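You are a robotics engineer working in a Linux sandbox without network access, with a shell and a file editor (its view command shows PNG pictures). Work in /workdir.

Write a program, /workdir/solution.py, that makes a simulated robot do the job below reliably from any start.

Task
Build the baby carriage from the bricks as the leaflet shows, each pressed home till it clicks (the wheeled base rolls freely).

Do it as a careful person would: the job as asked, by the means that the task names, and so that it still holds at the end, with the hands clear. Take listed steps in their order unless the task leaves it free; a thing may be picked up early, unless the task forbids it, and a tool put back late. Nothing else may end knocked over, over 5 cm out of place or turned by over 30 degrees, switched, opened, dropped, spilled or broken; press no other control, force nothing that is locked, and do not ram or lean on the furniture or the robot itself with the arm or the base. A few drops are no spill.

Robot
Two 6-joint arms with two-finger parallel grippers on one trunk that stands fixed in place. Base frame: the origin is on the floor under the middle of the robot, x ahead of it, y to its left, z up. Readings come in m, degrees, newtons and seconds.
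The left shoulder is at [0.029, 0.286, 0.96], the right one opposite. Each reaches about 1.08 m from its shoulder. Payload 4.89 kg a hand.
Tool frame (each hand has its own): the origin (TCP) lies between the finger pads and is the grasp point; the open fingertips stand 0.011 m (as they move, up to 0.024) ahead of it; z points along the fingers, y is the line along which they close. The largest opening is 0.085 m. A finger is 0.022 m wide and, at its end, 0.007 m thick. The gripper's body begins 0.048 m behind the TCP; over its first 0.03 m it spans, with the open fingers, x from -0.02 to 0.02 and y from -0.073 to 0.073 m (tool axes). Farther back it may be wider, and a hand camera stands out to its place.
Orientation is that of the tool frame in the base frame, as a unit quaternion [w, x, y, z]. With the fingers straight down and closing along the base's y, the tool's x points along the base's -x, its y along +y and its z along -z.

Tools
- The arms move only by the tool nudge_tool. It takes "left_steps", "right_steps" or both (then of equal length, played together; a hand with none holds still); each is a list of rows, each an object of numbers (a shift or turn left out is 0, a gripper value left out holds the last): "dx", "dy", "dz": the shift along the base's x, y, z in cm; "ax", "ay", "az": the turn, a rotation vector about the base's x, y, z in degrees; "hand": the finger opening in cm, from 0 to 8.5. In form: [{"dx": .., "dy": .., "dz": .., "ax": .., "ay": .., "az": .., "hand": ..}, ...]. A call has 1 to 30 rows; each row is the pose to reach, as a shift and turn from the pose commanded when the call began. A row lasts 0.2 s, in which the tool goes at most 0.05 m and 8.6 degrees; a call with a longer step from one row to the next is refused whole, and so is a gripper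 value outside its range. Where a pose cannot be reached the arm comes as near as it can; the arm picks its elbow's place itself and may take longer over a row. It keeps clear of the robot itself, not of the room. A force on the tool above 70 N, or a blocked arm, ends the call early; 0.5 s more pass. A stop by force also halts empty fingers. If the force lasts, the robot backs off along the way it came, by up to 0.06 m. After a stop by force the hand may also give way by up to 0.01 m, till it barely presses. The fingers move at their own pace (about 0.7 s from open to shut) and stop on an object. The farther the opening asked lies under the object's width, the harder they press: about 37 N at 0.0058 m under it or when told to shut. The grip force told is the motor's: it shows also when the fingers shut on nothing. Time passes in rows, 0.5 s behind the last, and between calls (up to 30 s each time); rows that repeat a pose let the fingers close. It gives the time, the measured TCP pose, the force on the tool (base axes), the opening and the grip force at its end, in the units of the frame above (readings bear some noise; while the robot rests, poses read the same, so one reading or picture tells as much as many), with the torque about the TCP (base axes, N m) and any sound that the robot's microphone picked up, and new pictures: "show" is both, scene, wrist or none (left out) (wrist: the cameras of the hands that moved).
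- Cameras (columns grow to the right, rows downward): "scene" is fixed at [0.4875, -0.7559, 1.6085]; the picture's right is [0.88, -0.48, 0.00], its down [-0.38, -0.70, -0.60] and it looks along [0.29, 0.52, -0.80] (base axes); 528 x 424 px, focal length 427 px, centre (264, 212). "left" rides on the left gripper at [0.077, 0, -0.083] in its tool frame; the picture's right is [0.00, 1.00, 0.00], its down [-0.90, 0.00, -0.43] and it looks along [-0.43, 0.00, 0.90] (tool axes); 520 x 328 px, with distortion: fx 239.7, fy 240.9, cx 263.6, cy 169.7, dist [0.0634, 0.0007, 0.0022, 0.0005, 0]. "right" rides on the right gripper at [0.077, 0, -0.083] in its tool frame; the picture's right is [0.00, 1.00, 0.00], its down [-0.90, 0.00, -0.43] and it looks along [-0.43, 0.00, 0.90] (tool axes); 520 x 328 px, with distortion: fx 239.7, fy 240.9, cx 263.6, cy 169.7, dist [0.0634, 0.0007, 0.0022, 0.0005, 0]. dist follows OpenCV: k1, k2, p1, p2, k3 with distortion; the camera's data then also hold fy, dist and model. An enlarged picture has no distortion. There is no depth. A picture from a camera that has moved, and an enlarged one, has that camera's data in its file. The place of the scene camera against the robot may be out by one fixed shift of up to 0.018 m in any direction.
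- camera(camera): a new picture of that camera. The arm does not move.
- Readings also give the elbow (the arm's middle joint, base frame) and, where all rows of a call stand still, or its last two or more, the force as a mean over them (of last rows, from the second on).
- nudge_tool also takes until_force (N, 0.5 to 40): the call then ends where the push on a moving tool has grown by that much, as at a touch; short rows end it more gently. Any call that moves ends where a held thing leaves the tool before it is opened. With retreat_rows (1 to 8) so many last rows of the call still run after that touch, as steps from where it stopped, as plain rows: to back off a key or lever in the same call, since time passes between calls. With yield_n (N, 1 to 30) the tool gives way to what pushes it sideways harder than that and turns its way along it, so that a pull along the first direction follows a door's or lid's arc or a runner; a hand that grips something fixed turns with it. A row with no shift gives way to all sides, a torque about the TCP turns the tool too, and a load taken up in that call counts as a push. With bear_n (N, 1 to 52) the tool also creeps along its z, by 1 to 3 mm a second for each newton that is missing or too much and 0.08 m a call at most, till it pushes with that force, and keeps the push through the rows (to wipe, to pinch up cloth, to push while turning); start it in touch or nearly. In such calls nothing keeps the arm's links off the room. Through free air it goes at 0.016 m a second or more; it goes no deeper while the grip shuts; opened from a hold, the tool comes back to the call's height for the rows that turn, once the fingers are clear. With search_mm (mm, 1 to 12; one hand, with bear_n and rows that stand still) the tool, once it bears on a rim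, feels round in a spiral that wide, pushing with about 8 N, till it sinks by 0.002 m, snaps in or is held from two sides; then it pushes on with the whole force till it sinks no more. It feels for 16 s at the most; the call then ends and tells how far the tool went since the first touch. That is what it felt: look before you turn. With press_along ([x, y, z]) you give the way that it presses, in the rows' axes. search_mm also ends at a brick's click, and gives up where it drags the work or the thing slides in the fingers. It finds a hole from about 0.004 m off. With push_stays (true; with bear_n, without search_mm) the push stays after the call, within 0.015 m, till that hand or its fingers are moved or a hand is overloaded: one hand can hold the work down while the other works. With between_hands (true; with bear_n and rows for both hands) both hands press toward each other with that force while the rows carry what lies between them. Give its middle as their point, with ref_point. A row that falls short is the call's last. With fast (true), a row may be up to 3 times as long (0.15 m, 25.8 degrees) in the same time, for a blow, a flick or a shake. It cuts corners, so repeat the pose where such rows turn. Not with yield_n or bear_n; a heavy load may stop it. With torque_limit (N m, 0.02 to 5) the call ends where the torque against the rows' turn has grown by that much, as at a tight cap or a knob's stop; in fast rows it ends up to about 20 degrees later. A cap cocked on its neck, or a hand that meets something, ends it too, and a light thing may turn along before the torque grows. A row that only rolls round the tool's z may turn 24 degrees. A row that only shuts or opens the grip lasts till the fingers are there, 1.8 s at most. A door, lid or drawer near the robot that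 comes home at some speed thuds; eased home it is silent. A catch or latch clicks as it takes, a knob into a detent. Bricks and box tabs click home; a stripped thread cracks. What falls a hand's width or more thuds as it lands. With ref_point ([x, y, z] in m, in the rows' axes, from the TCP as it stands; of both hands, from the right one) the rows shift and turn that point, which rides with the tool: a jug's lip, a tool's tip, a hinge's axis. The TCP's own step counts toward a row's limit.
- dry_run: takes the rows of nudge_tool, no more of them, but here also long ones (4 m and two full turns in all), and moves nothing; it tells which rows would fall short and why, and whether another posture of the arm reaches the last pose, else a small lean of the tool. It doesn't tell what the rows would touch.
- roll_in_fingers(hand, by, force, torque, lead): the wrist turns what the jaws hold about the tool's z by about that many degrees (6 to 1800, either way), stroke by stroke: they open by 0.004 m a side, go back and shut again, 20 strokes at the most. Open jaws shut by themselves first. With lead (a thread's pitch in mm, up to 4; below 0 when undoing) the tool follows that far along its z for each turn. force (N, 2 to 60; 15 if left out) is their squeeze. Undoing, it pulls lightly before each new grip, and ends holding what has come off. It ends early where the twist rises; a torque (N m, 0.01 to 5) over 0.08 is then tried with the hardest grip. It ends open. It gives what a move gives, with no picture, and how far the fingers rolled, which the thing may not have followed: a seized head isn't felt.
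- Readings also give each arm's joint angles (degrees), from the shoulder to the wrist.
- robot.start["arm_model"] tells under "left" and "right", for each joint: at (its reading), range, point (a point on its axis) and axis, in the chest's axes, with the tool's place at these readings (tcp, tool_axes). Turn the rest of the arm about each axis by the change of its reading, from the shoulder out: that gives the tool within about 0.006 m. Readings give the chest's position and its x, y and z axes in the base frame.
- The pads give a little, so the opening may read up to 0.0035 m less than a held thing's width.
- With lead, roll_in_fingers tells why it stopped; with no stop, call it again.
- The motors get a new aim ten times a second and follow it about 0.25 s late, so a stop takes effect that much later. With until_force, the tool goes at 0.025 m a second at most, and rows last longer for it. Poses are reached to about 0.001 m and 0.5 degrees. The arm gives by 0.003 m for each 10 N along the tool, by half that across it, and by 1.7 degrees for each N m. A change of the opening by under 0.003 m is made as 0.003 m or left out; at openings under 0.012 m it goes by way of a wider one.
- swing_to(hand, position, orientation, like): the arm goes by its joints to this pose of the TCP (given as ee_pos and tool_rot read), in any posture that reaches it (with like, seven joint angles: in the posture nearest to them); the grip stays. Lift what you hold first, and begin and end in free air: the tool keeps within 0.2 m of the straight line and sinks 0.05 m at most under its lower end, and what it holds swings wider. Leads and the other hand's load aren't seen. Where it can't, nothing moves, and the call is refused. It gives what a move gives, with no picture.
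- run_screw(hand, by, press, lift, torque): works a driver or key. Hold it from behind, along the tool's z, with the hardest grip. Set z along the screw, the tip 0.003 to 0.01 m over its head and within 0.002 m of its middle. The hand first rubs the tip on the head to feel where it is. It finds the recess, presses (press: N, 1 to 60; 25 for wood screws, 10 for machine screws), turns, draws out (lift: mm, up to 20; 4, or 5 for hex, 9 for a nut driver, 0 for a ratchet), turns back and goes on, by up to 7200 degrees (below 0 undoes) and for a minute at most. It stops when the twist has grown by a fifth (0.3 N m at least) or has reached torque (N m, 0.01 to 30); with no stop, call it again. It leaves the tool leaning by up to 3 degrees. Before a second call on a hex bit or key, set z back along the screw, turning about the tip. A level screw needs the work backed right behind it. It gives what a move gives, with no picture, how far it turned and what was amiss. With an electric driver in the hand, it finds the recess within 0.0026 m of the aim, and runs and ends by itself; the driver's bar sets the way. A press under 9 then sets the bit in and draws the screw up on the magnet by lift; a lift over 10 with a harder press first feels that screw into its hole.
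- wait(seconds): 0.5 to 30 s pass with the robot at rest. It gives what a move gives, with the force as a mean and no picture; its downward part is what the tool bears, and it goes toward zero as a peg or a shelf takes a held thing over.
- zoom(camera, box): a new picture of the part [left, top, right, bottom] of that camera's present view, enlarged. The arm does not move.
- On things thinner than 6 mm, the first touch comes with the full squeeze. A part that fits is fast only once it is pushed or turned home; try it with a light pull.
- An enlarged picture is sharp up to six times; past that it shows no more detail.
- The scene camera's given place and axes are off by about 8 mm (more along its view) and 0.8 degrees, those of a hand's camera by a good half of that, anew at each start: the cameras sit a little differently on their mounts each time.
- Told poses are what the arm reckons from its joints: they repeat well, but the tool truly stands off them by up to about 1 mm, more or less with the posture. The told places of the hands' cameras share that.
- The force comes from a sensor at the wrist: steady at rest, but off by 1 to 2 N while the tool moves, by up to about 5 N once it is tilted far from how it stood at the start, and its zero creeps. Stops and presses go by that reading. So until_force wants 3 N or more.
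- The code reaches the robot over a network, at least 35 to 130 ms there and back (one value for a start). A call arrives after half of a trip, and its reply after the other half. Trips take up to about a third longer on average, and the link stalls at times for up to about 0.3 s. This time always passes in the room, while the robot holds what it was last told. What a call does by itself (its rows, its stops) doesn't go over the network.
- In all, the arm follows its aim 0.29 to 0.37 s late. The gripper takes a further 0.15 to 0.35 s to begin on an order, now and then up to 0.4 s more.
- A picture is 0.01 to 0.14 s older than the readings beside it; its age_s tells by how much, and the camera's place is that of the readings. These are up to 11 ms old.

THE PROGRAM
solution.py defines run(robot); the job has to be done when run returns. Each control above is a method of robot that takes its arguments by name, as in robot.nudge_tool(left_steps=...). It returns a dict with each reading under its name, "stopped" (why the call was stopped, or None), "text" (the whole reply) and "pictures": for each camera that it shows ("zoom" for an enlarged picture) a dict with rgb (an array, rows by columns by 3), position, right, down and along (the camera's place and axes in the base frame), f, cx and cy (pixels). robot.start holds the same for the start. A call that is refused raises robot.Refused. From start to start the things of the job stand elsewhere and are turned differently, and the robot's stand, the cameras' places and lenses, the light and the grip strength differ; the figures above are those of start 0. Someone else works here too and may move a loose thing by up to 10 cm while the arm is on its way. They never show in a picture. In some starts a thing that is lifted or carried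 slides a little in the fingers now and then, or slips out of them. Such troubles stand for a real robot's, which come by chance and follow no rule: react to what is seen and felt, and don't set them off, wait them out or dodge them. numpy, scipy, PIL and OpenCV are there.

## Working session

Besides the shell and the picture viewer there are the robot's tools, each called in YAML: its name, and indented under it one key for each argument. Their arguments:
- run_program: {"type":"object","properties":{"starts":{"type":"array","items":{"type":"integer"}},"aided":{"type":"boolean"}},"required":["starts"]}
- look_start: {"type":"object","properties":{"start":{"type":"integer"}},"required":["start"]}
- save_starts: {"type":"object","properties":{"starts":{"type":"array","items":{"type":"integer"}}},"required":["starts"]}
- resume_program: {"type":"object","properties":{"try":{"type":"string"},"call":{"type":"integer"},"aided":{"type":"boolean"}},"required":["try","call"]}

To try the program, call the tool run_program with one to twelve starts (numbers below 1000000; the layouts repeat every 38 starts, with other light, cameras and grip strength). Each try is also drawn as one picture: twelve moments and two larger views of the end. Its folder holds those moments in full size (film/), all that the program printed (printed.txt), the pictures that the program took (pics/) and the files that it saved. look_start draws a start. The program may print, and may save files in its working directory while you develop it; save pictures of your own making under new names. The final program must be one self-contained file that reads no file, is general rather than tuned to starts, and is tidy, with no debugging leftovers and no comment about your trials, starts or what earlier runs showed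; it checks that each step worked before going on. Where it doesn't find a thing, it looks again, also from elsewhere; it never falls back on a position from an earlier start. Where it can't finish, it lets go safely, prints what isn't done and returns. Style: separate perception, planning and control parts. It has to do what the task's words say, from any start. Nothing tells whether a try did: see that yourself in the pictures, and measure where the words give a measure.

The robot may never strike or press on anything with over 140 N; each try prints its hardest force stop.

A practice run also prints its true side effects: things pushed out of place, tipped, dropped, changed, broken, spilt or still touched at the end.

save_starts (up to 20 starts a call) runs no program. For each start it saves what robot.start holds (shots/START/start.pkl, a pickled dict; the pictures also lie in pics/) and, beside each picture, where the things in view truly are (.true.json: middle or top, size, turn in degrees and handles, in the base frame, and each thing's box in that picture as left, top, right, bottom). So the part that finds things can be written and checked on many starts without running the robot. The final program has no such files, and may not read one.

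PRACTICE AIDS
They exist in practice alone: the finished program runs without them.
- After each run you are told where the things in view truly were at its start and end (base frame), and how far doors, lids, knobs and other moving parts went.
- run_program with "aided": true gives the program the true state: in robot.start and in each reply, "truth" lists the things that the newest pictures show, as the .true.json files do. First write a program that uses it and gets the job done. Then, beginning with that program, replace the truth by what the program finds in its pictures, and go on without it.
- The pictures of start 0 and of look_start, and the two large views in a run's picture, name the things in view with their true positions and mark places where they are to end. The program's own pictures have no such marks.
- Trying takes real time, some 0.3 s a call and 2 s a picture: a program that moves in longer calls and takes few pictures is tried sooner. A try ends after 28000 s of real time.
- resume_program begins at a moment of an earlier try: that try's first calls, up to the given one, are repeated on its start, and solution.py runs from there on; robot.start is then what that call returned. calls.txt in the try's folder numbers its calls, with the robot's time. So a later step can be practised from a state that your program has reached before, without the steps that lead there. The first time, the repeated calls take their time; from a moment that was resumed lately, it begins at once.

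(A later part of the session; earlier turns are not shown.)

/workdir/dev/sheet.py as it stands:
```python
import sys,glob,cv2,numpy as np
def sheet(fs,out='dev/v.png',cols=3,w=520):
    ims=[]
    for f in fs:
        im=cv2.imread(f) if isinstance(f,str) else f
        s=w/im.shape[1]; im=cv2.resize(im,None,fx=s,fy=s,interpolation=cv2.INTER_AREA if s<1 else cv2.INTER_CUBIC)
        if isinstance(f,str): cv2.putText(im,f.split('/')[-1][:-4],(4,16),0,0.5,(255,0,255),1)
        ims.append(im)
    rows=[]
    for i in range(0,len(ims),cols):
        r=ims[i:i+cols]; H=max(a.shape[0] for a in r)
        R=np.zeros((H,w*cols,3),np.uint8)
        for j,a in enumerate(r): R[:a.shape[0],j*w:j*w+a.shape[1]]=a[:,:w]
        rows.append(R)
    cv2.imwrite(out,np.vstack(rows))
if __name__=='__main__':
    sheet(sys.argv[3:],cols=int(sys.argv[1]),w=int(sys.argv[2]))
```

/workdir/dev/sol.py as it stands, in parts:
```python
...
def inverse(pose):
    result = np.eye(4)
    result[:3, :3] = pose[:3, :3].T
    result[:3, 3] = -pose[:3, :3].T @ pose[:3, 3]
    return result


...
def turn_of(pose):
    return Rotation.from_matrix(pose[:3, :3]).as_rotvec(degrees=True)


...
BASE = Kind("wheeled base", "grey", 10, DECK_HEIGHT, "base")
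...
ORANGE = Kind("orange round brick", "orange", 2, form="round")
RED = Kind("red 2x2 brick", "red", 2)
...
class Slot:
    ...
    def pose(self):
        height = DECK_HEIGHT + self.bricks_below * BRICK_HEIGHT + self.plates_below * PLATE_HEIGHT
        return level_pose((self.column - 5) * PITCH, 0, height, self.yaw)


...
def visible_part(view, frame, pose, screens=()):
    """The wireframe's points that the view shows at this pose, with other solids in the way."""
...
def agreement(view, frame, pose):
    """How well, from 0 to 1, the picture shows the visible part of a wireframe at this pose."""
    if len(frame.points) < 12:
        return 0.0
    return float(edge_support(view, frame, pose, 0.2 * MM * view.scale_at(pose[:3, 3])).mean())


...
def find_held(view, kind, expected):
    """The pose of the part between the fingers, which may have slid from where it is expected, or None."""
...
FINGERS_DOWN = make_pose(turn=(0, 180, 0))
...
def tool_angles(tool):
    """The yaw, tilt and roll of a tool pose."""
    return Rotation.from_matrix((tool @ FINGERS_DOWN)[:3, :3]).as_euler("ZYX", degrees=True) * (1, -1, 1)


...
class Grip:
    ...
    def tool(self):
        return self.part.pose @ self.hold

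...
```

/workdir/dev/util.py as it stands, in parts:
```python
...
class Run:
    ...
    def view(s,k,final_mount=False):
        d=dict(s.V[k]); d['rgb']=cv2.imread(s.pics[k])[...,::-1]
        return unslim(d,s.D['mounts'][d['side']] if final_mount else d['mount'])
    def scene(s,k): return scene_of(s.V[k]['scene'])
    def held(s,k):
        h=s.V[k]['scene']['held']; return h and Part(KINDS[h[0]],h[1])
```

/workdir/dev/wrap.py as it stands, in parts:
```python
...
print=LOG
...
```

```bash
cd /workdir; cat > dev/rep.py <<'E'
import sys,glob,re
for a in sys.argv[1:]:
    for d in sorted(glob.glob(f'/workdir/runs/{a}*')):
        try: L=open(d+'/log.txt').read().split('\n')
        except Exception as e: print(d,e); continue
        ok=sum(' OK ' in l for l in L); fail=sum(' FAIL ' in l for l in L)
        print('==',d.split('/')[-1],'ok',ok,'fail',fail)
        tb=False
        for l in L:
            if 'Traceback' in l: tb=True
            if not l.strip() or ' OK ' in l or ' FAIL ' in l or l.strip().startswith(('~','^')): continue
            if tb and l.startswith('    '): continue
            if tb and 'File' in l: print('      ',re.sub(r'.*line ','',l)); continue
            print('  ',l.replace('stopped in row','row').replace('; the commanded pose is now the measured one','')[:150])
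E
```

```text
(no output)
```

run_program:
  starts: [38,42,44,48]
  aided: true

```text
start 38: the program ran to its end; ended at 390 s after 249 calls; force stops 0; side effects: pram is still touched; picture: runs/017_start38/film.png
truly, at the start (base frame, m): grey wheeled base middle [0.855, -0.144, 0.758], turned -145.0 degrees; red two-by-two brick middle [0.919, -0.408, 0.752], turned 99.0 degrees; red two-by-two brick middle [0.761, -0.513, 0.752], turned -14.0 degrees; orange round brick middle [0.791, 0.134, 0.752], turned 101.0 degrees; white two-by-six building plate middle [0.819, -0.313, 0.745], turned -156.0 degrees; blue two-by-four brick middle [0.906, 0.229, 0.752], turned -32.0 degrees; blue two-by-four brick middle [0.936, -0.293, 0.752], turned 47.0 degrees; light blue two-by-two brick middle [0.676, -0.108, 0.752], turned -153.0 degrees; yellow two-by-four brick middle [0.803, 0.015, 0.752], turned 74.0 degrees; light blue two-by-two brick middle [0.896, -0.517, 0.752], turned 69.0 degrees; pink two-by-two building plate middle [0.69, -0.02, 0.745], turned 178.0 degrees; red two-by-two brick middle [0.687, 0.043, 0.752], turned 93.0 degrees; light green two-by-four brick middle [0.695, 0.202, 0.752], turned 103.0 degrees; red two-by-two brick middle [0.686, -0.593, 0.752], turned 93.0 degrees; light green two-by-three brick middle [0.819, 0.2, 0.752], turned 154.0 degrees; light green two-by-two sloped brick middle [0.8, -0.621, 0.752], turned 7.0 degrees
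truly, at the end (base frame, m): grey wheeled base middle [0.848, -0.101, 0.787], turned -162.0 degrees; red two-by-two brick middle [0.919, -0.408, 0.752], turned 99.0 degrees; red two-by-two brick middle [0.833, -0.105, 0.813], turned -162.0 degrees; orange round brick middle [0.787, -0.12, 0.813], turned -72.0 degrees; white two-by-six building plate middle [0.863, -0.096, 0.825], turned -162.0 degrees; blue two-by-four brick middle [0.906, 0.229, 0.752], turned -32.0 degrees; blue two-by-four brick middle [0.936, -0.293, 0.752], turned 47.0 degrees; light blue two-by-two brick middle [0.679, -0.16, 0.752], turned -153.0 degrees; yellow two-by-four brick middle [0.839, 0.06, 0.752], turned 74.0 degrees; light blue two-by-two brick middle [0.896, -0.517, 0.752], turned 69.0 degrees; pink two-by-two building plate middle [0.69, -0.02, 0.745], turned 178.0 degrees; red two-by-two brick middle [0.894, -0.086, 0.812], turned 108.0 degrees; light green two-by-four brick middle [0.695, 0.202, 0.752], turned 103.0 degrees; red two-by-two brick middle [0.686, -0.593, 0.752], turned 93.0 degrees; light green two-by-three brick middle [0.819, 0.2, 0.752], turned 154.0 degrees; light green two-by-two sloped brick middle [0.8, -0.621, 0.752], turned 7.0 degrees

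start 42: the program ran to its end; ended at 345 s after 197 calls; force stops 0; side effects: pram is still touched; picture: runs/017_start42/film.png
truly, at the start (base frame, m): grey wheeled base middle [0.841, -0.061, 0.758], turned -8.0 degrees; red two-by-two brick middle [0.656, -0.283, 0.752], turned -36.0 degrees; red two-by-two brick middle [0.973, -0.437, 0.752], turned 27.0 degrees; orange round brick middle [0.715, 0.153, 0.752], turned 24.0 degrees; white two-by-six building plate middle [0.748, -0.221, 0.745], turned -36.0 degrees; blue two-by-four brick middle [0.907, 0.221, 0.752], turned -89.0 degrees; blue two-by-four brick middle [0.764, -0.524, 0.752], turned 28.0 degrees; light blue two-by-two brick middle [0.676, -0.026, 0.752], turned -5.0 degrees; yellow two-by-four brick middle [0.759, 0.234, 0.752], turned -121.0 degrees; light blue two-by-two brick middle [0.908, -0.291, 0.752], turned 70.0 degrees; pink two-by-two building plate middle [0.835, 0.147, 0.745], turned 65.0 degrees; red two-by-two brick middle [0.895, 0.15, 0.752], turned -87.0 degrees; light green two-by-four brick middle [0.698, -0.097, 0.752], turned 140.0 degrees; red two-by-two brick middle [0.808, -0.418, 0.752], turned -162.0 degrees; light green two-by-three brick middle [0.973, 0.16, 0.752], turned 45.0 degrees; light green two-by-two sloped brick middle [0.991, -0.123, 0.752], turned 35.0 degrees
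truly, at the end (base frame, m): grey wheeled base middle [0.868, 0.003, 0.787], turned 157.0 degrees; red two-by-two brick middle [0.973, -0.437, 0.752], turned 27.0 degrees; orange round brick middle [0.809, 0.028, 0.812], turned 157.0 degrees; white two-by-six building plate middle [0.883, -0.003, 0.825], turned -23.0 degrees; blue two-by-four brick middle [0.907, 0.221, 0.752], turned -89.0 degrees; light blue two-by-two brick middle [0.676, -0.026, 0.752], turned -5.0 degrees; yellow two-by-four brick middle [0.759, 0.234, 0.752], turned -121.0 degrees; light blue two-by-two brick middle [0.908, -0.291, 0.752], turned 70.0 degrees; pink two-by-two building plate middle [0.835, 0.147, 0.745], turned 65.0 degrees; red two-by-two brick middle [0.895, 0.15, 0.752], turned -87.0 degrees; light green two-by-four brick middle [0.698, -0.097, 0.752], turned 140.0 degrees; red two-by-two brick middle [0.853, 0.009, 0.812], turned -23.0 degrees; light green two-by-three brick middle [0.973, 0.16, 0.752], turned 45.0 degrees; light green two-by-two sloped brick middle [0.991, -0.123, 0.752], turned 35.0 degrees; black two-by-four brick middle [0.927, 0.328, 0.752], turned -178.0 degrees; light green two-by-three sloped brick middle [0.636, -0.188, 0.752], turned 97.0 degrees

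start 44: the program ran to its end; ended at 445 s after 249 calls; force stops 0; side effects: pram is still touched; picture: runs/017_start44/film.png
truly, at the start (base frame, m): grey wheeled base middle [0.909, -0.195, 0.758], turned 135.0 degrees; red two-by-two brick middle [0.796, -0.036, 0.752], turned -61.0 degrees; red two-by-two brick middle [0.718, -0.037, 0.752], turned -143.0 degrees; orange round brick middle [0.669, 0.043, 0.752], turned -169.0 degrees; white two-by-six building plate middle [0.737, -0.181, 0.745], turned 56.0 degrees; blue two-by-four brick middle [0.966, 0.327, 0.752], turned 91.0 degrees; blue two-by-four brick middle [0.883, -0.034, 0.752], turned 4.0 degrees; light blue two-by-two brick middle [0.877, 0.297, 0.752], turned 157.0 degrees; yellow two-by-four brick middle [0.731, 0.037, 0.752], turned -106.0 degrees; light blue two-by-two brick middle [0.768, -0.317, 0.752], turned 82.0 degrees; pink two-by-two building plate middle [0.795, 0.141, 0.745], turned -60.0 degrees; red two-by-two brick middle [0.71, 0.337, 0.752], turned -84.0 degrees; light green two-by-four brick middle [0.802, 0.34, 0.752], turned -25.0 degrees; red two-by-two brick middle [0.901, -0.358, 0.752], turned -152.0 degrees; light green two-by-three brick middle [0.721, 0.173, 0.752], turned 147.0 degrees; light green two-by-two sloped brick middle [0.712, -0.354, 0.752], turned 175.0 degrees
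truly, at the end (base frame, m): grey wheeled base middle [0.76, 0.039, 0.804], turned 120.0 degrees; red two-by-two brick middle [0.744, 0.058, 0.752], turned -151.0 degrees; orange round brick middle [0.68, 0.02, 0.752], turned -169.0 degrees; white two-by-six building plate middle [0.737, -0.181, 0.745], turned 56.0 degrees; blue two-by-four brick middle [0.966, 0.327, 0.752], turned 91.0 degrees; blue two-by-four brick middle [0.883, -0.034, 0.752], turned 4.0 degrees; light blue two-by-two brick middle [0.877, 0.297, 0.752], turned 157.0 degrees; yellow two-by-four brick middle [0.7, -0.1, 0.752], turned -47.0 degrees; light blue two-by-two brick middle [0.768, -0.317, 0.752], turned 82.0 degrees; pink two-by-two building plate middle [0.795, 0.141, 0.745], turned -60.0 degrees; red two-by-two brick middle [0.71, 0.337, 0.752], turned -84.0 degrees; light green two-by-four brick middle [0.802, 0.34, 0.752], turned -25.0 degrees; red two-by-two brick middle [0.901, -0.358, 0.752], turned -152.0 degrees; light green two-by-three brick middle [0.721, 0.173, 0.752], turned 147.0 degrees; light green two-by-two sloped brick middle [0.712, -0.354, 0.752], turned 175.0 degrees; black two-by-four brick middle [0.94, 0.046, 0.752], turned -48.0 degrees

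start 48: the program ran to its end; ended at 655 s after 405 calls; force stops 0; side effects: pram is still touched; pram is still touched; pram is still touched; pram is still touched; picture: runs/017_start48/film.png
truly, at the start (base frame, m): grey wheeled base middle [0.936, 0.0, 0.758], turned 78.0 degrees; red two-by-two brick middle [0.873, -0.452, 0.752], turned 91.0 degrees; red two-by-two brick middle [0.757, 0.002, 0.752], turned 16.0 degrees; orange round brick middle [0.802, 0.31, 0.752], turned 109.0 degrees; white two-by-six building plate middle [0.794, -0.079, 0.745], turned -136.0 degrees; blue two-by-four brick middle [0.682, 0.138, 0.752], turned 17.0 degrees; blue two-by-four brick middle [0.732, -0.382, 0.752], turned -125.0 degrees; light blue two-by-two brick middle [0.823, 0.064, 0.752], turned 85.0 degrees; yellow two-by-four brick middle [0.879, 0.132, 0.752], turned 169.0 degrees; light blue two-by-two brick middle [0.847, -0.365, 0.752], turned 123.0 degrees; pink two-by-two building plate middle [0.692, 0.337, 0.745], turned 37.0 degrees; red two-by-two brick middle [0.82, 0.209, 0.752], turned 36.0 degrees; light green two-by-four brick middle [0.7, 0.254, 0.752], turned 139.0 degrees; red two-by-two brick middle [0.677, -0.103, 0.752], turned -20.0 degrees; light green two-by-three brick middle [0.979, 0.33, 0.752], turned -171.0 degrees; light green two-by-two sloped brick middle [0.943, -0.196, 0.752], turned 12.0 degrees
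truly, at the end (base frame, m): grey wheeled base middle [0.66, 0.201, 0.788], turned 117.0 degrees; red two-by-two brick middle [0.682, 0.158, 0.813], turned 26.0 degrees; red two-by-two brick middle [0.839, -0.12, 0.752], turned 16.0 degrees; orange round brick middle [0.631, 0.258, 0.813], turned -154.0 degrees; white two-by-six building plate middle [0.667, 0.187, 0.826], turned -64.0 degrees; blue two-by-four brick middle [0.681, 0.158, 0.839], turned -64.0 degrees; blue two-by-four brick middle [0.653, 0.216, 0.839], turned -63.0 degrees; light blue two-by-two brick middle [0.849, 0.146, 0.752], turned 113.0 degrees; yellow two-by-four brick middle [0.901, 0.133, 0.752], turned 167.0 degrees; light blue two-by-two brick middle [0.847, -0.365, 0.752], turned 123.0 degrees; pink two-by-two building plate middle [0.692, 0.337, 0.745], turned 37.0 degrees; red two-by-two brick middle [0.82, 0.209, 0.752], turned 36.0 degrees; light green two-by-four brick middle [0.709, 0.258, 0.752], turned 124.0 degrees; red two-by-two brick middle [0.653, 0.215, 0.813], turned 117.0 degrees; light green two-by-three brick middle [0.979, 0.33, 0.752], turned -171.0 degrees; light green two-by-two sloped brick middle [0.943, -0.196, 0.752], turned 12.0 degrees
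```

```bash
cd /workdir; python3 dev/rep.py 017
```

```text
== 017_start38 ok 3 fail 1
    100.8 #57 v25 moving the light blue 2x2 brick
    122.7 #71 v27 moving the yellow 2x4 brick
    148.4 #86 v29 moving the wheeled base
    316.3 #207 v49 trouble: the carriage is not where it was
    327.3 #213 v51 trouble: the white 2x6 plate did not get down to the table
    337.5 #219 v53 trouble: the white 2x6 plate did not get down to the table
    348.2 #225 v55 trouble: the white 2x6 plate did not get down to the table
    358.7 #231 v57 trouble: the white 2x6 plate did not get down to the table
    369.1 #237 v59 trouble: the white 2x6 plate did not get down to the table
    379.4 #243 v61 trouble: the white 2x6 plate did not get down to the table
    389.8 #249 v63 trouble: the white 2x6 plate did not get down to the table
    389.8 #249 v63 Traceback (most recent call last):
       1908, in run
       1912, in main
       1855, in build
       1848, in persist
   <run_path>.Trouble: too many tries
    389.8 #249 v63 built 3 cpu 64
== 017_start42 ok 3 fail 1
    101.4 #57 v25 moving the wheeled base
    254.5 #154 v41 trouble: the carriage is not where it was
    268.1 #160 v43 trouble: the white 2x6 plate did not get down to the table
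    283.1 #167 v45 trouble: the white 2x6 plate did not get down to the table
    297.4 #173 v47 trouble: the white 2x6 plate did not get down to the table
    309.7 #179 v49 trouble: the white 2x6 plate did not get down to the table
    323.9 #185 v51 trouble: the white 2x6 plate did not get down to the table
    334.9 #191 v53 trouble: the white 2x6 plate did not get down to the table
    345.4 #197 v55 trouble: the white 2x6 plate did not get down to the table
    345.4 #197 v55 Traceback (most recent call last):
       1908, in run
       1912, in main
       1855, in build
       1848, in persist
   <run_path>.Trouble: too many tries
    345.4 #197 v55 built 3 cpu 56
== 017_start44 ok 0 fail 0
    105.1 #55 v24 moving the yellow 2x4 brick
    131.2 #69 v26 moving the orange round brick
    154.4 #83 v28 moving the red 2x2 brick
    176.0 #97 v30 moving the wheeled base
    196.4 #109 v32 trouble: the wheeled base did not get down to the table
    210.1 #117 v34 moving the wheeled base
    231.8 #129 v36 trouble: the wheeled base did not get down to the table
    245.4 #137 v38 moving the wheeled base
    267.5 #149 v40 trouble: the wheeled base did not get down to the table
    281.3 #157 v42 moving the wheeled base
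    302.6 #169 v44 trouble: the wheeled base did not get down to the table
    316.6 #177 v46 moving the wheeled base
    338.4 #189 v48 trouble: the wheeled base did not get down to the table
    352.1 #197 v50 moving the wheeled base
    374.0 #209 v52 trouble: the wheeled base did not get down to the table
    387.9 #217 v54 moving the wheeled base
    409.9 #229 v56 trouble: the wheeled base did not get down to the table
    423.6 #237 v58 moving the wheeled base
    445.4 #249 v60 trouble: the wheeled base did not get down to the table
    445.4 #249 v60 Traceback (most recent call last):
       1908, in run
       1912, in main
       1853, in build
       1848, in persist
   <run_path>.Trouble: too many tries
    445.4 #249 v60 built 0 cpu 60
== 017_start48 ok 5 fail 2
    106.9 #57 v25 moving the light blue 2x2 brick
    135.9 #72 v27 moving the red 2x2 brick
    165.4 #87 v29 moving the wheeled base
    184.3 #99 v31 trouble: the wheeled base did not get down to the table
    198.8 #107 v33 looking for: yellow 2x4 brick
    218.1 #127 v45 moving the blue 2x4 brick
    264.4 #141 v47 moving the wheeled base
    381.1 #212 v58 moving the white 2x6 plate
    469.6 #279 v69 moving the green 2x3 slope
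    574.4 #362 v83 trouble: the carriage is not where it was
    590.1 #369 v85 trouble: the blue 2x4 brick did not get down to the table
    601.3 #375 v87 trouble: the blue 2x4 brick did not get down to the table
    611.9 #381 v89 trouble: the blue 2x4 brick did not get down to the table
    622.7 #387 v91 trouble: the blue 2x4 brick did not get down to the table
    633.4 #393 v93 trouble: the blue 2x4 brick did not get down to the table
    643.9 #399 v95 trouble: the blue 2x4 brick did not get down to the table
    654.8 #405 v97 trouble: the blue 2x4 brick did not get down to the table
    654.8 #405 v97 Traceback (most recent call last):
       1908, in run
       1912, in main
       1855, in build
       1848, in persist
   <run_path>.Trouble: too many tries
    654.8 #405 v97 built 5 cpu 101
```

```bash
cd /workdir; for s in 38 42 48; do grep -h " FAIL " runs/017_start$s/log.txt | cut -c1-200; done; grep -A9 -m1 "#19[89] " runs/017_start38/moves.txt | cut -c1-230; echo; grep -A8 -m1 "#14[6789] " runs/017_start42/moves.txt | cut -c1-230; echo;  grep -A8 -m1 "#35[456] " runs/017_start48/moves.txt | cut -c1-230
```

```text
 316.3 #206 v48   press r white 2x6 plate 22.0 FAIL [ 0.13  0.17  5.64  0.49 -0.03 -0.41] low [ 0.58 -0.8   3.04] held [ 0.21 -1.42  0.21]
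 254.5 #153 v40   press r white 2x6 plate 22.0 FAIL [-0.17 -0.02  5.67  0.08 -0.17  0.18] low [-0.86  0.32  2.18] held [-0.68 -1.32 -0.29]
 452.9 #262 v66   press r white 2x6 plate 22.0 FAIL [-0.02 -0.    5.27  0.12 -0.08  0.36] low [0.02 0.09 2.27] held [ 0.05  0.19 -0.15]
 574.4 #361 v82   press l blue 2x4 brick 22.0 FAIL [-0.28  0.22  5.17 -0.48  0.03 -0.72] low [-0.9  -0.26 -0.27] held [ 0.4  -0.37  0.03]
 308.2 #198 r 1 [-0.03 -0.02 -0.02 -0.    0.    0.  ]  [0.7685, -0.0464, 0.8216] F [-0.1, 0.1, -0.1] w 0.0316 42.8 
 309.1 #199 r 1 [ 0.02  0.03 -0.02  0.   -0.   -0.  ]  [0.7697, -0.0457, 0.8205] F [0.0, -0.2, 0.3] w 0.0316 43.4 
 310.2 #201 r 1 [-0.05 -0.04 -0.01 -0.03  0.1   0.06]  [0.7684, -0.0463, 0.8207] F [-0.1, -0.1, 0.0] w 0.0316 43.3 
 311.1 #202 r 1 [ 0.02  0.02  0.02  0.   -0.   -0.  ]  [0.7684, -0.0463, 0.8205] F [0.1, 0.0, -0.1] w 0.0316 42.7 
 312.0 #203 r 1 [0.02 0.02 0.03 0.   0.   0.  ]  [0.7687, -0.0455, 0.8214] F [-0.3, -0.3, -0.2] w 0.0316 42.8 
 312.8 #204 r 1 [ 0.   -0.02 -0.01  0.    0.    0.  ]  [0.7687, -0.0456, 0.8214] F [0.0, -0.4, -0.1] w 0.0316 42.7 
 315.2 #205 r 19 [ 0.   0.  -3.6  0.   0.   0. ] {'until_force': 22.0} [0.7697, -0.0458, 0.8188] F [0.0, 0.0, -0.8] w 0.0316 42.8 ['stopped in row 9 (right hand): the force on the tool changed by as much as was asked; the commande
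 316.3 #206 r 2 [0.   0.   0.48 0.   0.   0.  ]  [0.7698, -0.046, 0.8243] F [0.0, -0.2, -1.3] w 0.0316 42.7 
 319.1 #208 r 9 [ -1.59  -1.7   12.13  -0.33  -0.3  -41.83]  [0.7526, -0.0632, 0.945] F [0.1, -0.2, -1.3] w 0.0316 42.6 
 325.0 #210 r 10 [ 10.74  -3.8  -14.69   0.08   0.1   -0.15]  [0.8607, -0.0932, 0.815] F [-5.1, 15.0, 27.3] w 0.0316 43.1 ['heard: click']

 246.8 #147 r 2 [ 0.96 -3.53  0.    0.09 -0.03  0.18]  [0.7559, 0.0154, 0.849] F [-0.5, -0.1, 0.2] w 0.0316 35.5 
 248.6 #148 r 1 [ 0.    0.   -2.67 -0.   -0.   -0.  ] {'until_force': 5.0} [0.7555, 0.0155, 0.8226] F [-0.2, -0.4, 0.2] w 0.0316 35.8 
 249.9 #150 r 1 [ 0.01  0.07 -0.24 -0.33  0.01  0.01]  [0.7565, 0.0161, 0.8194] F [-0.2, 0.0, 0.1] w 0.0316 35.9 
 250.8 #151 r 1 [-0.01 -0.01  0.05 -0.    0.   -0.  ]  [0.7563, 0.0162, 0.8206] F [-0.3, 0.1, -0.1] w 0.0316 35.8 
 253.3 #152 r 19 [ 0.   0.  -3.6  0.   0.  -0. ] {'until_force': 22.0} [0.7563, 0.0168, 0.8171] F [-0.2, -0.2, -0.9] w 0.0316 35.2 ['stopped in row 10 (right hand): the force on the tool changed by as much as was asked; the comman
 254.5 #153 r 2 [ 0.    0.    0.56 -0.   -0.    0.  ]  [0.7553, 0.0162, 0.8227] F [0.0, -0.2, -1.5] w 0.0316 35.7 
 258.6 #155 r 15 [ -0.28  -1.81  12.21   0.21  -0.17 -83.56]  [0.7527, -0.002, 0.9452] F [-0.2, -0.5, -1.4] w 0.0316 36.1 
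 265.3 #157 r 16 [ 10.65   2.3  -14.64  -0.26  -0.07 -89.75]  [0.8569, 0.0206, 0.8147] F [-14.7, -6.0, 26.3] w 0.0316 35.6 ['heard: click']
 266.9 #159 r 2 [-0.01 -0.07 -3.14  0.08 -0.15 -0.24] {'until_force': 6.0} [0.859, 0.0209, 0.8086] F [-2.7, -0.7, 2.7] w 0.0316 35.6 ['stopped in row 1 (right hand): the force on the tool changed by as much as was asked; the comma

 566.9 #355 l 1 [-0.02 -0.06  0.   -0.29 -0.14 -0.  ]  [0.7353, 0.0747, 0.8333] F [-0.3, 0.5, -0.2] w 0.0316 38.1 
 567.8 #356 l 1 [0.   0.03 0.   0.   0.   0.  ]  [0.7354, 0.0749, 0.8334] F [-0.2, 0.8, -0.6] w 0.0316 38.2 
 568.7 #357 l 1 [-0.    0.03 -0.    0.    0.    0.  ]  [0.7354, 0.0749, 0.8333] F [-0.3, 0.8, -0.6] w 0.0316 38.8 
 569.6 #358 l 1 [-0.    0.03  0.   -0.   -0.   -0.  ]  [0.7351, 0.0765, 0.8335] F [-0.4, 0.3, 0.0] w 0.0316 37.4 
 570.5 #359 l 1 [ 0.01 -0.05 -0.01  0.    0.    0.  ]  [0.7353, 0.075, 0.8331] F [-0.5, 0.2, 0.3] w 0.0316 38.0 
 573.2 #360 l 19 [ 0.   0.  -3.6  0.   0.  -0. ] {'until_force': 22.0} [0.736, 0.075, 0.8277] F [-1.8, -0.1, 2.0] w 0.0316 38.1 ['stopped in row 10 (left hand): the force on the tool changed by as much as was asked; the commanded 
 574.4 #361 l 2 [ 0.    0.    0.75 -0.   -0.   -0.  ]  [0.7353, 0.0756, 0.8346] F [-0.5, -0.1, -2.1] w 0.0316 37.8 
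 579.9 #363 l 22 [   1.44   -2.97    9.84    0.21   -0.06 -121.13]  [0.7498, 0.0455, 0.9328] F [-1.3, 0.8, -1.6] w 0.0316 38.1 
 581.2 #364 l 3 [  0.24  -0.5    1.14   0.    -0.03 -20.19]  [0.7523, 0.0407, 0.9448] F [-0.3, -0.1, -1.7] w 0.0316 38.5 
```

```bash
cd /workdir; python3 - <<'E'
import sys; sys.path.insert(0,'dev')
from util import *
R=Run('017_start44')
for k in (25,27,29,31,33,34):
    sc=R.scene(k); print(k,[(p.kind.name[:6],p.pose[:2,3].round(3).tolist()) for p in sc.loose if p.kind in (RED,ORANGE)], [(t['name'][:6],t['centre'][:2]) for t in R.V[k]['truth'] if t['name'][:3] in('red','ora')])
R2=Run('017_start48')
sheet([R.view(k).rgb[...,::-1] for k in (27,28,29,30,32,33)]+[R2.view(k).rgb[...,::-1] for k in (31,32,33)],'dev/v.png',cols=3,w=460)
E
```

```text
25 [('orange', [0.667, 0.043]), ('red 2x', [0.715, -0.036]), ('red 2x', [0.9, -0.359]), ('red 2x', [0.793, -0.034]), ('red 2x', [0.709, 0.337])] [('red tw', [0.796, -0.036]), ('red tw', [0.718, -0.037]), ('orange', [0.669, 0.043]), ('red tw', [0.71, 0.337]), ('red tw', [0.901, -0.358])]
27 [('orange', [0.668, 0.044]), ('red 2x', [0.715, -0.036]), ('red 2x', [0.9, -0.359]), ('red 2x', [0.793, -0.034]), ('red 2x', [0.709, 0.337])] [('red tw', [0.796, -0.036]), ('red tw', [0.742, 0.056]), ('orange', [0.669, 0.043]), ('red tw', [0.71, 0.337]), ('red tw', [0.901, -0.358])]
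29 [('red 2x', [0.715, -0.036]), ('red 2x', [0.9, -0.359]), ('red 2x', [0.793, -0.034]), ('red 2x', [0.709, 0.337]), ('orange', [0.68, 0.02])] [('red tw', [0.796, -0.036]), ('red tw', [0.742, 0.056]), ('orange', [0.68, 0.02]), ('red tw', [0.71, 0.337]), ('red tw', [0.901, -0.358])]
31 [('red 2x', [0.715, -0.036]), ('red 2x', [0.9, -0.359]), ('red 2x', [0.709, 0.337]), ('orange', [0.68, 0.02]), ('red 2x', [0.8, -0.08])] [('red tw', [0.8, -0.08]), ('red tw', [0.742, 0.056]), ('orange', [0.68, 0.02]), ('red tw', [0.71, 0.337]), ('red tw', [0.901, -0.358])]
33 [('red 2x', [0.715, -0.036]), ('red 2x', [0.9, -0.359]), ('red 2x', [0.709, 0.337]), ('orange', [0.68, 0.02]), ('red 2x', [0.8, -0.08])] [('red tw', [0.8, -0.08]), ('red tw', [0.743, 0.056]), ('orange', [0.68, 0.02]), ('red tw', [0.71, 0.337]), ('red tw', [0.901, -0.358])]
34 [('red 2x', [0.715, -0.036]), ('red 2x', [0.9, -0.359]), ('red 2x', [0.709, 0.337]), ('orange', [0.68, 0.02]), ('red 2x', [0.8, -0.08])] [('red tw', [0.8, -0.08]), ('red tw', [0.743, 0.056]), ('orange', [0.68, 0.02]), ('red tw', [0.71, 0.337]), ('red tw', [0.901, -0.358])]
```

View /workdir/dev/v.png

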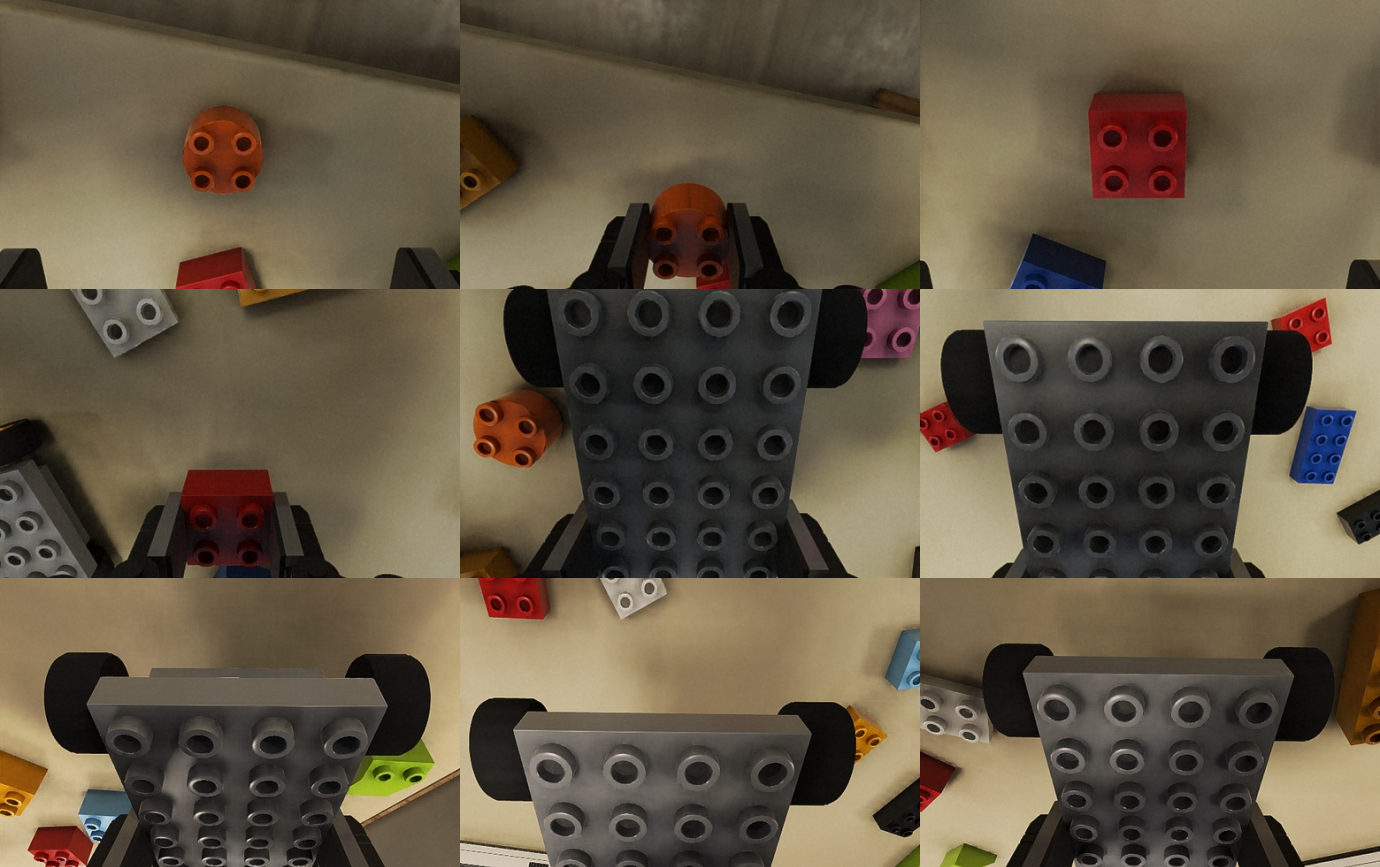

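```bash
cd /workdir; sed -n '/#88 /,/#108 /p' runs/017_start48/moves.txt | cut -c1-200; python3 - <<'E'
import sys; sys.path.insert(0,'dev')
from util import *
R=Run('017_start48')
for k in (31,32,33):
    v=R.view(k); h=R.held(k); p=find_held(v,BASE,v.tool@h.pose)
    print(k,'tool',tool_angles(v.tool),'exp',h.pose[:3,3]*1000,turn_of(FINGERS_DOWN@h.pose))
    if p is not None: q=inverse(v.tool)@p; print('   found',q[:3,3]*1000,turn_of(FINGERS_DOWN@q),agreement(v,visible_part(v,BASE.wireframe,p),p))
    print([t for t in R.V[k]['truth'] if 'base' in t['name']])
E
```

```text
 168.2 #88 r 10 [  8.59   6.19   7.29  16.74 -16.1   61.05   8.5 ]  [0.9251, -0.0582, 0.8788] F [0.0, 0.4, 0.5] w 0.0852 0.1 
 170.5 #90 r 1 [0.   0.   0.   0.   0.   0.   7.75]  [0.9251, -0.0583, 0.8787] F [-0.1, 0.5, 0.7] w 0.0772 0.1 
 171.8 #91 r 3 [ 0.72  4.06 -6.7  -0.    0.    0.01]  [0.9321, -0.0177, 0.8116] F [-0.1, -0.1, 0.9] w 0.0772 0.1 
 173.9 #92 r 2 [-0.   0.  -3.5  0.  -0.   0. ] {'until_force': 6.0} [0.9321, -0.0178, 0.7761] F [-0.1, 0.6, 0.9] w 0.0772 0.0 
 176.1 #93 r 1 [0. 0. 0. 0. 0. 0. 0.]  [0.932, -0.0179, 0.7764] F [-0.1, 0.8, 0.9] w 0.0636 37.4 
 177.0 #94 r 1 [0. 0. 0. 0. 0. 0. 0.]  [0.932, -0.0179, 0.7764] F [-0.3, 0.7, 0.6] w 0.0636 37.1 
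 178.1 #95 r 2 [ 0.  0.  4.  0. -0. -0.]  [0.9322, -0.0178, 0.8159] F [0.0, 0.6, -0.6] w 0.0636 37.6 
 180.8 #96 r 10 [-16.37   4.26  -0.53  -0.    -0.07  42.94]  [0.7685, 0.0246, 0.8117] F [-0.1, 0.5, 0.0] w 0.0636 37.4 
 183.2 #98 r 2 [-0.09 -0.06 -3.06  0.13 -0.15  0.07] {'until_force': 6.0} [0.7675, 0.0244, 0.7881] F [-0.1, 0.6, -0.3] w 0.0636 37.2 ['stopped in row 2 (right hand): the force on the tool changed by a
 184.3 #99 r 2 [ 0.  0.  3.  0. -0. -0.]  [0.7681, 0.0245, 0.8186] F [-0.1, 0.1, -0.3] w 0.0636 37.8 
 188.0 #100 r 15 [   9.69   -4.89   11.21   -2.07    1.06 -102.73]  [0.8649, -0.0239, 0.9316] F [-0.5, 0.2, -1.0] w 0.0636 37.1 
 191.6 #102 r 10 [ -0.02   5.35 -11.85  -0.44  -2.05 -44.67]  [0.8646, 0.0293, 0.8131] F [-0.5, -0.3, -1.2] w 0.0636 37.2 
 193.8 #104 r 2 [ 0.13 -0.22 -3.05  3.84  8.53  0.14] {'until_force': 6.0} [0.8654, 0.0263, 0.7821] F [0.6, -0.4, -0.9] w 0.0636 37.4 
 196.3 #105 r 13 [ 0.   0.  -1.2 -0.   0.  -0. ] {'until_force': 4.0} [0.8658, 0.0266, 0.7774] F [0.3, 0.0, -0.2] w 0.0636 37.2 ['stopped in row 9 (right hand): the force on the tool changed by as muc
 197.6 #106 r 1 [0.   0.   0.   0.   0.   0.   7.36]  [0.8658, 0.0265, 0.7773] F [0.4, -0.3, -0.4] w 0.0736 0.0 
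 198.8 #107 r 2 [ 0.   0.   3.5 -0.   0.  -0. ]  [0.8656, 0.0265, 0.812] F [0.1, -0.5, -0.6] w 0.0736 0.0 
 203.7 #108 r 21 [-24.61 -52.68  18.75   3.67  12.28  26.69]  [0.6195, -0.5007, 0.9996] F [0.1, 0.3, 0.1] w 0.0736 0.0 
31 tool [120.521  21.861  -0.132] exp [-2.612  0.019 40.304] [ 0.018 21.988 -0.27 ]
   found [-2.514 -0.966 40.71 ] [ 0.194 22.026 -0.371] 0.7911912202835083
[{'name': 'grey wheeled base', 'centre': [0.76, 0.041, 0.793], 'size': [0.16, 0.09, 0.036], 'yaw': 120.0, 'tilt': 0, 'foot_top_z': [0.775, 0.811]}]
32 tool [17.849 19.955  0.132] exp [-2.514 -0.966 40.71 ] [ 0.194 22.026 -0.371]
   found [-7.012  0.098 40.284] [ 0.545 12.807 -0.614] 0.9004349708557129
[{'name': 'grey wheeled base', 'centre': [0.882, -0.018, 0.914], 'size': [0.16, 0.09, 0.036], 'yaw': 18.0, 'tilt': 7, 'foot_top_z': [0.886, 0.943]}]
33 tool [-26.554  22.01   -0.38 ] exp [-2.514 -0.966 40.71 ] [ 0.194 22.026 -0.371]
   found [-6.858  0.685 39.799] [ 0.65  12.684 -0.621] 0.8657717704772949
[{'name': 'grey wheeled base', 'centre': [0.881, 0.022, 0.796], 'size': [0.16, 0.09, 0.036], 'yaw': -27.0, 'tilt': 9, 'foot_top_z': [0.766, 0.827]}]
```

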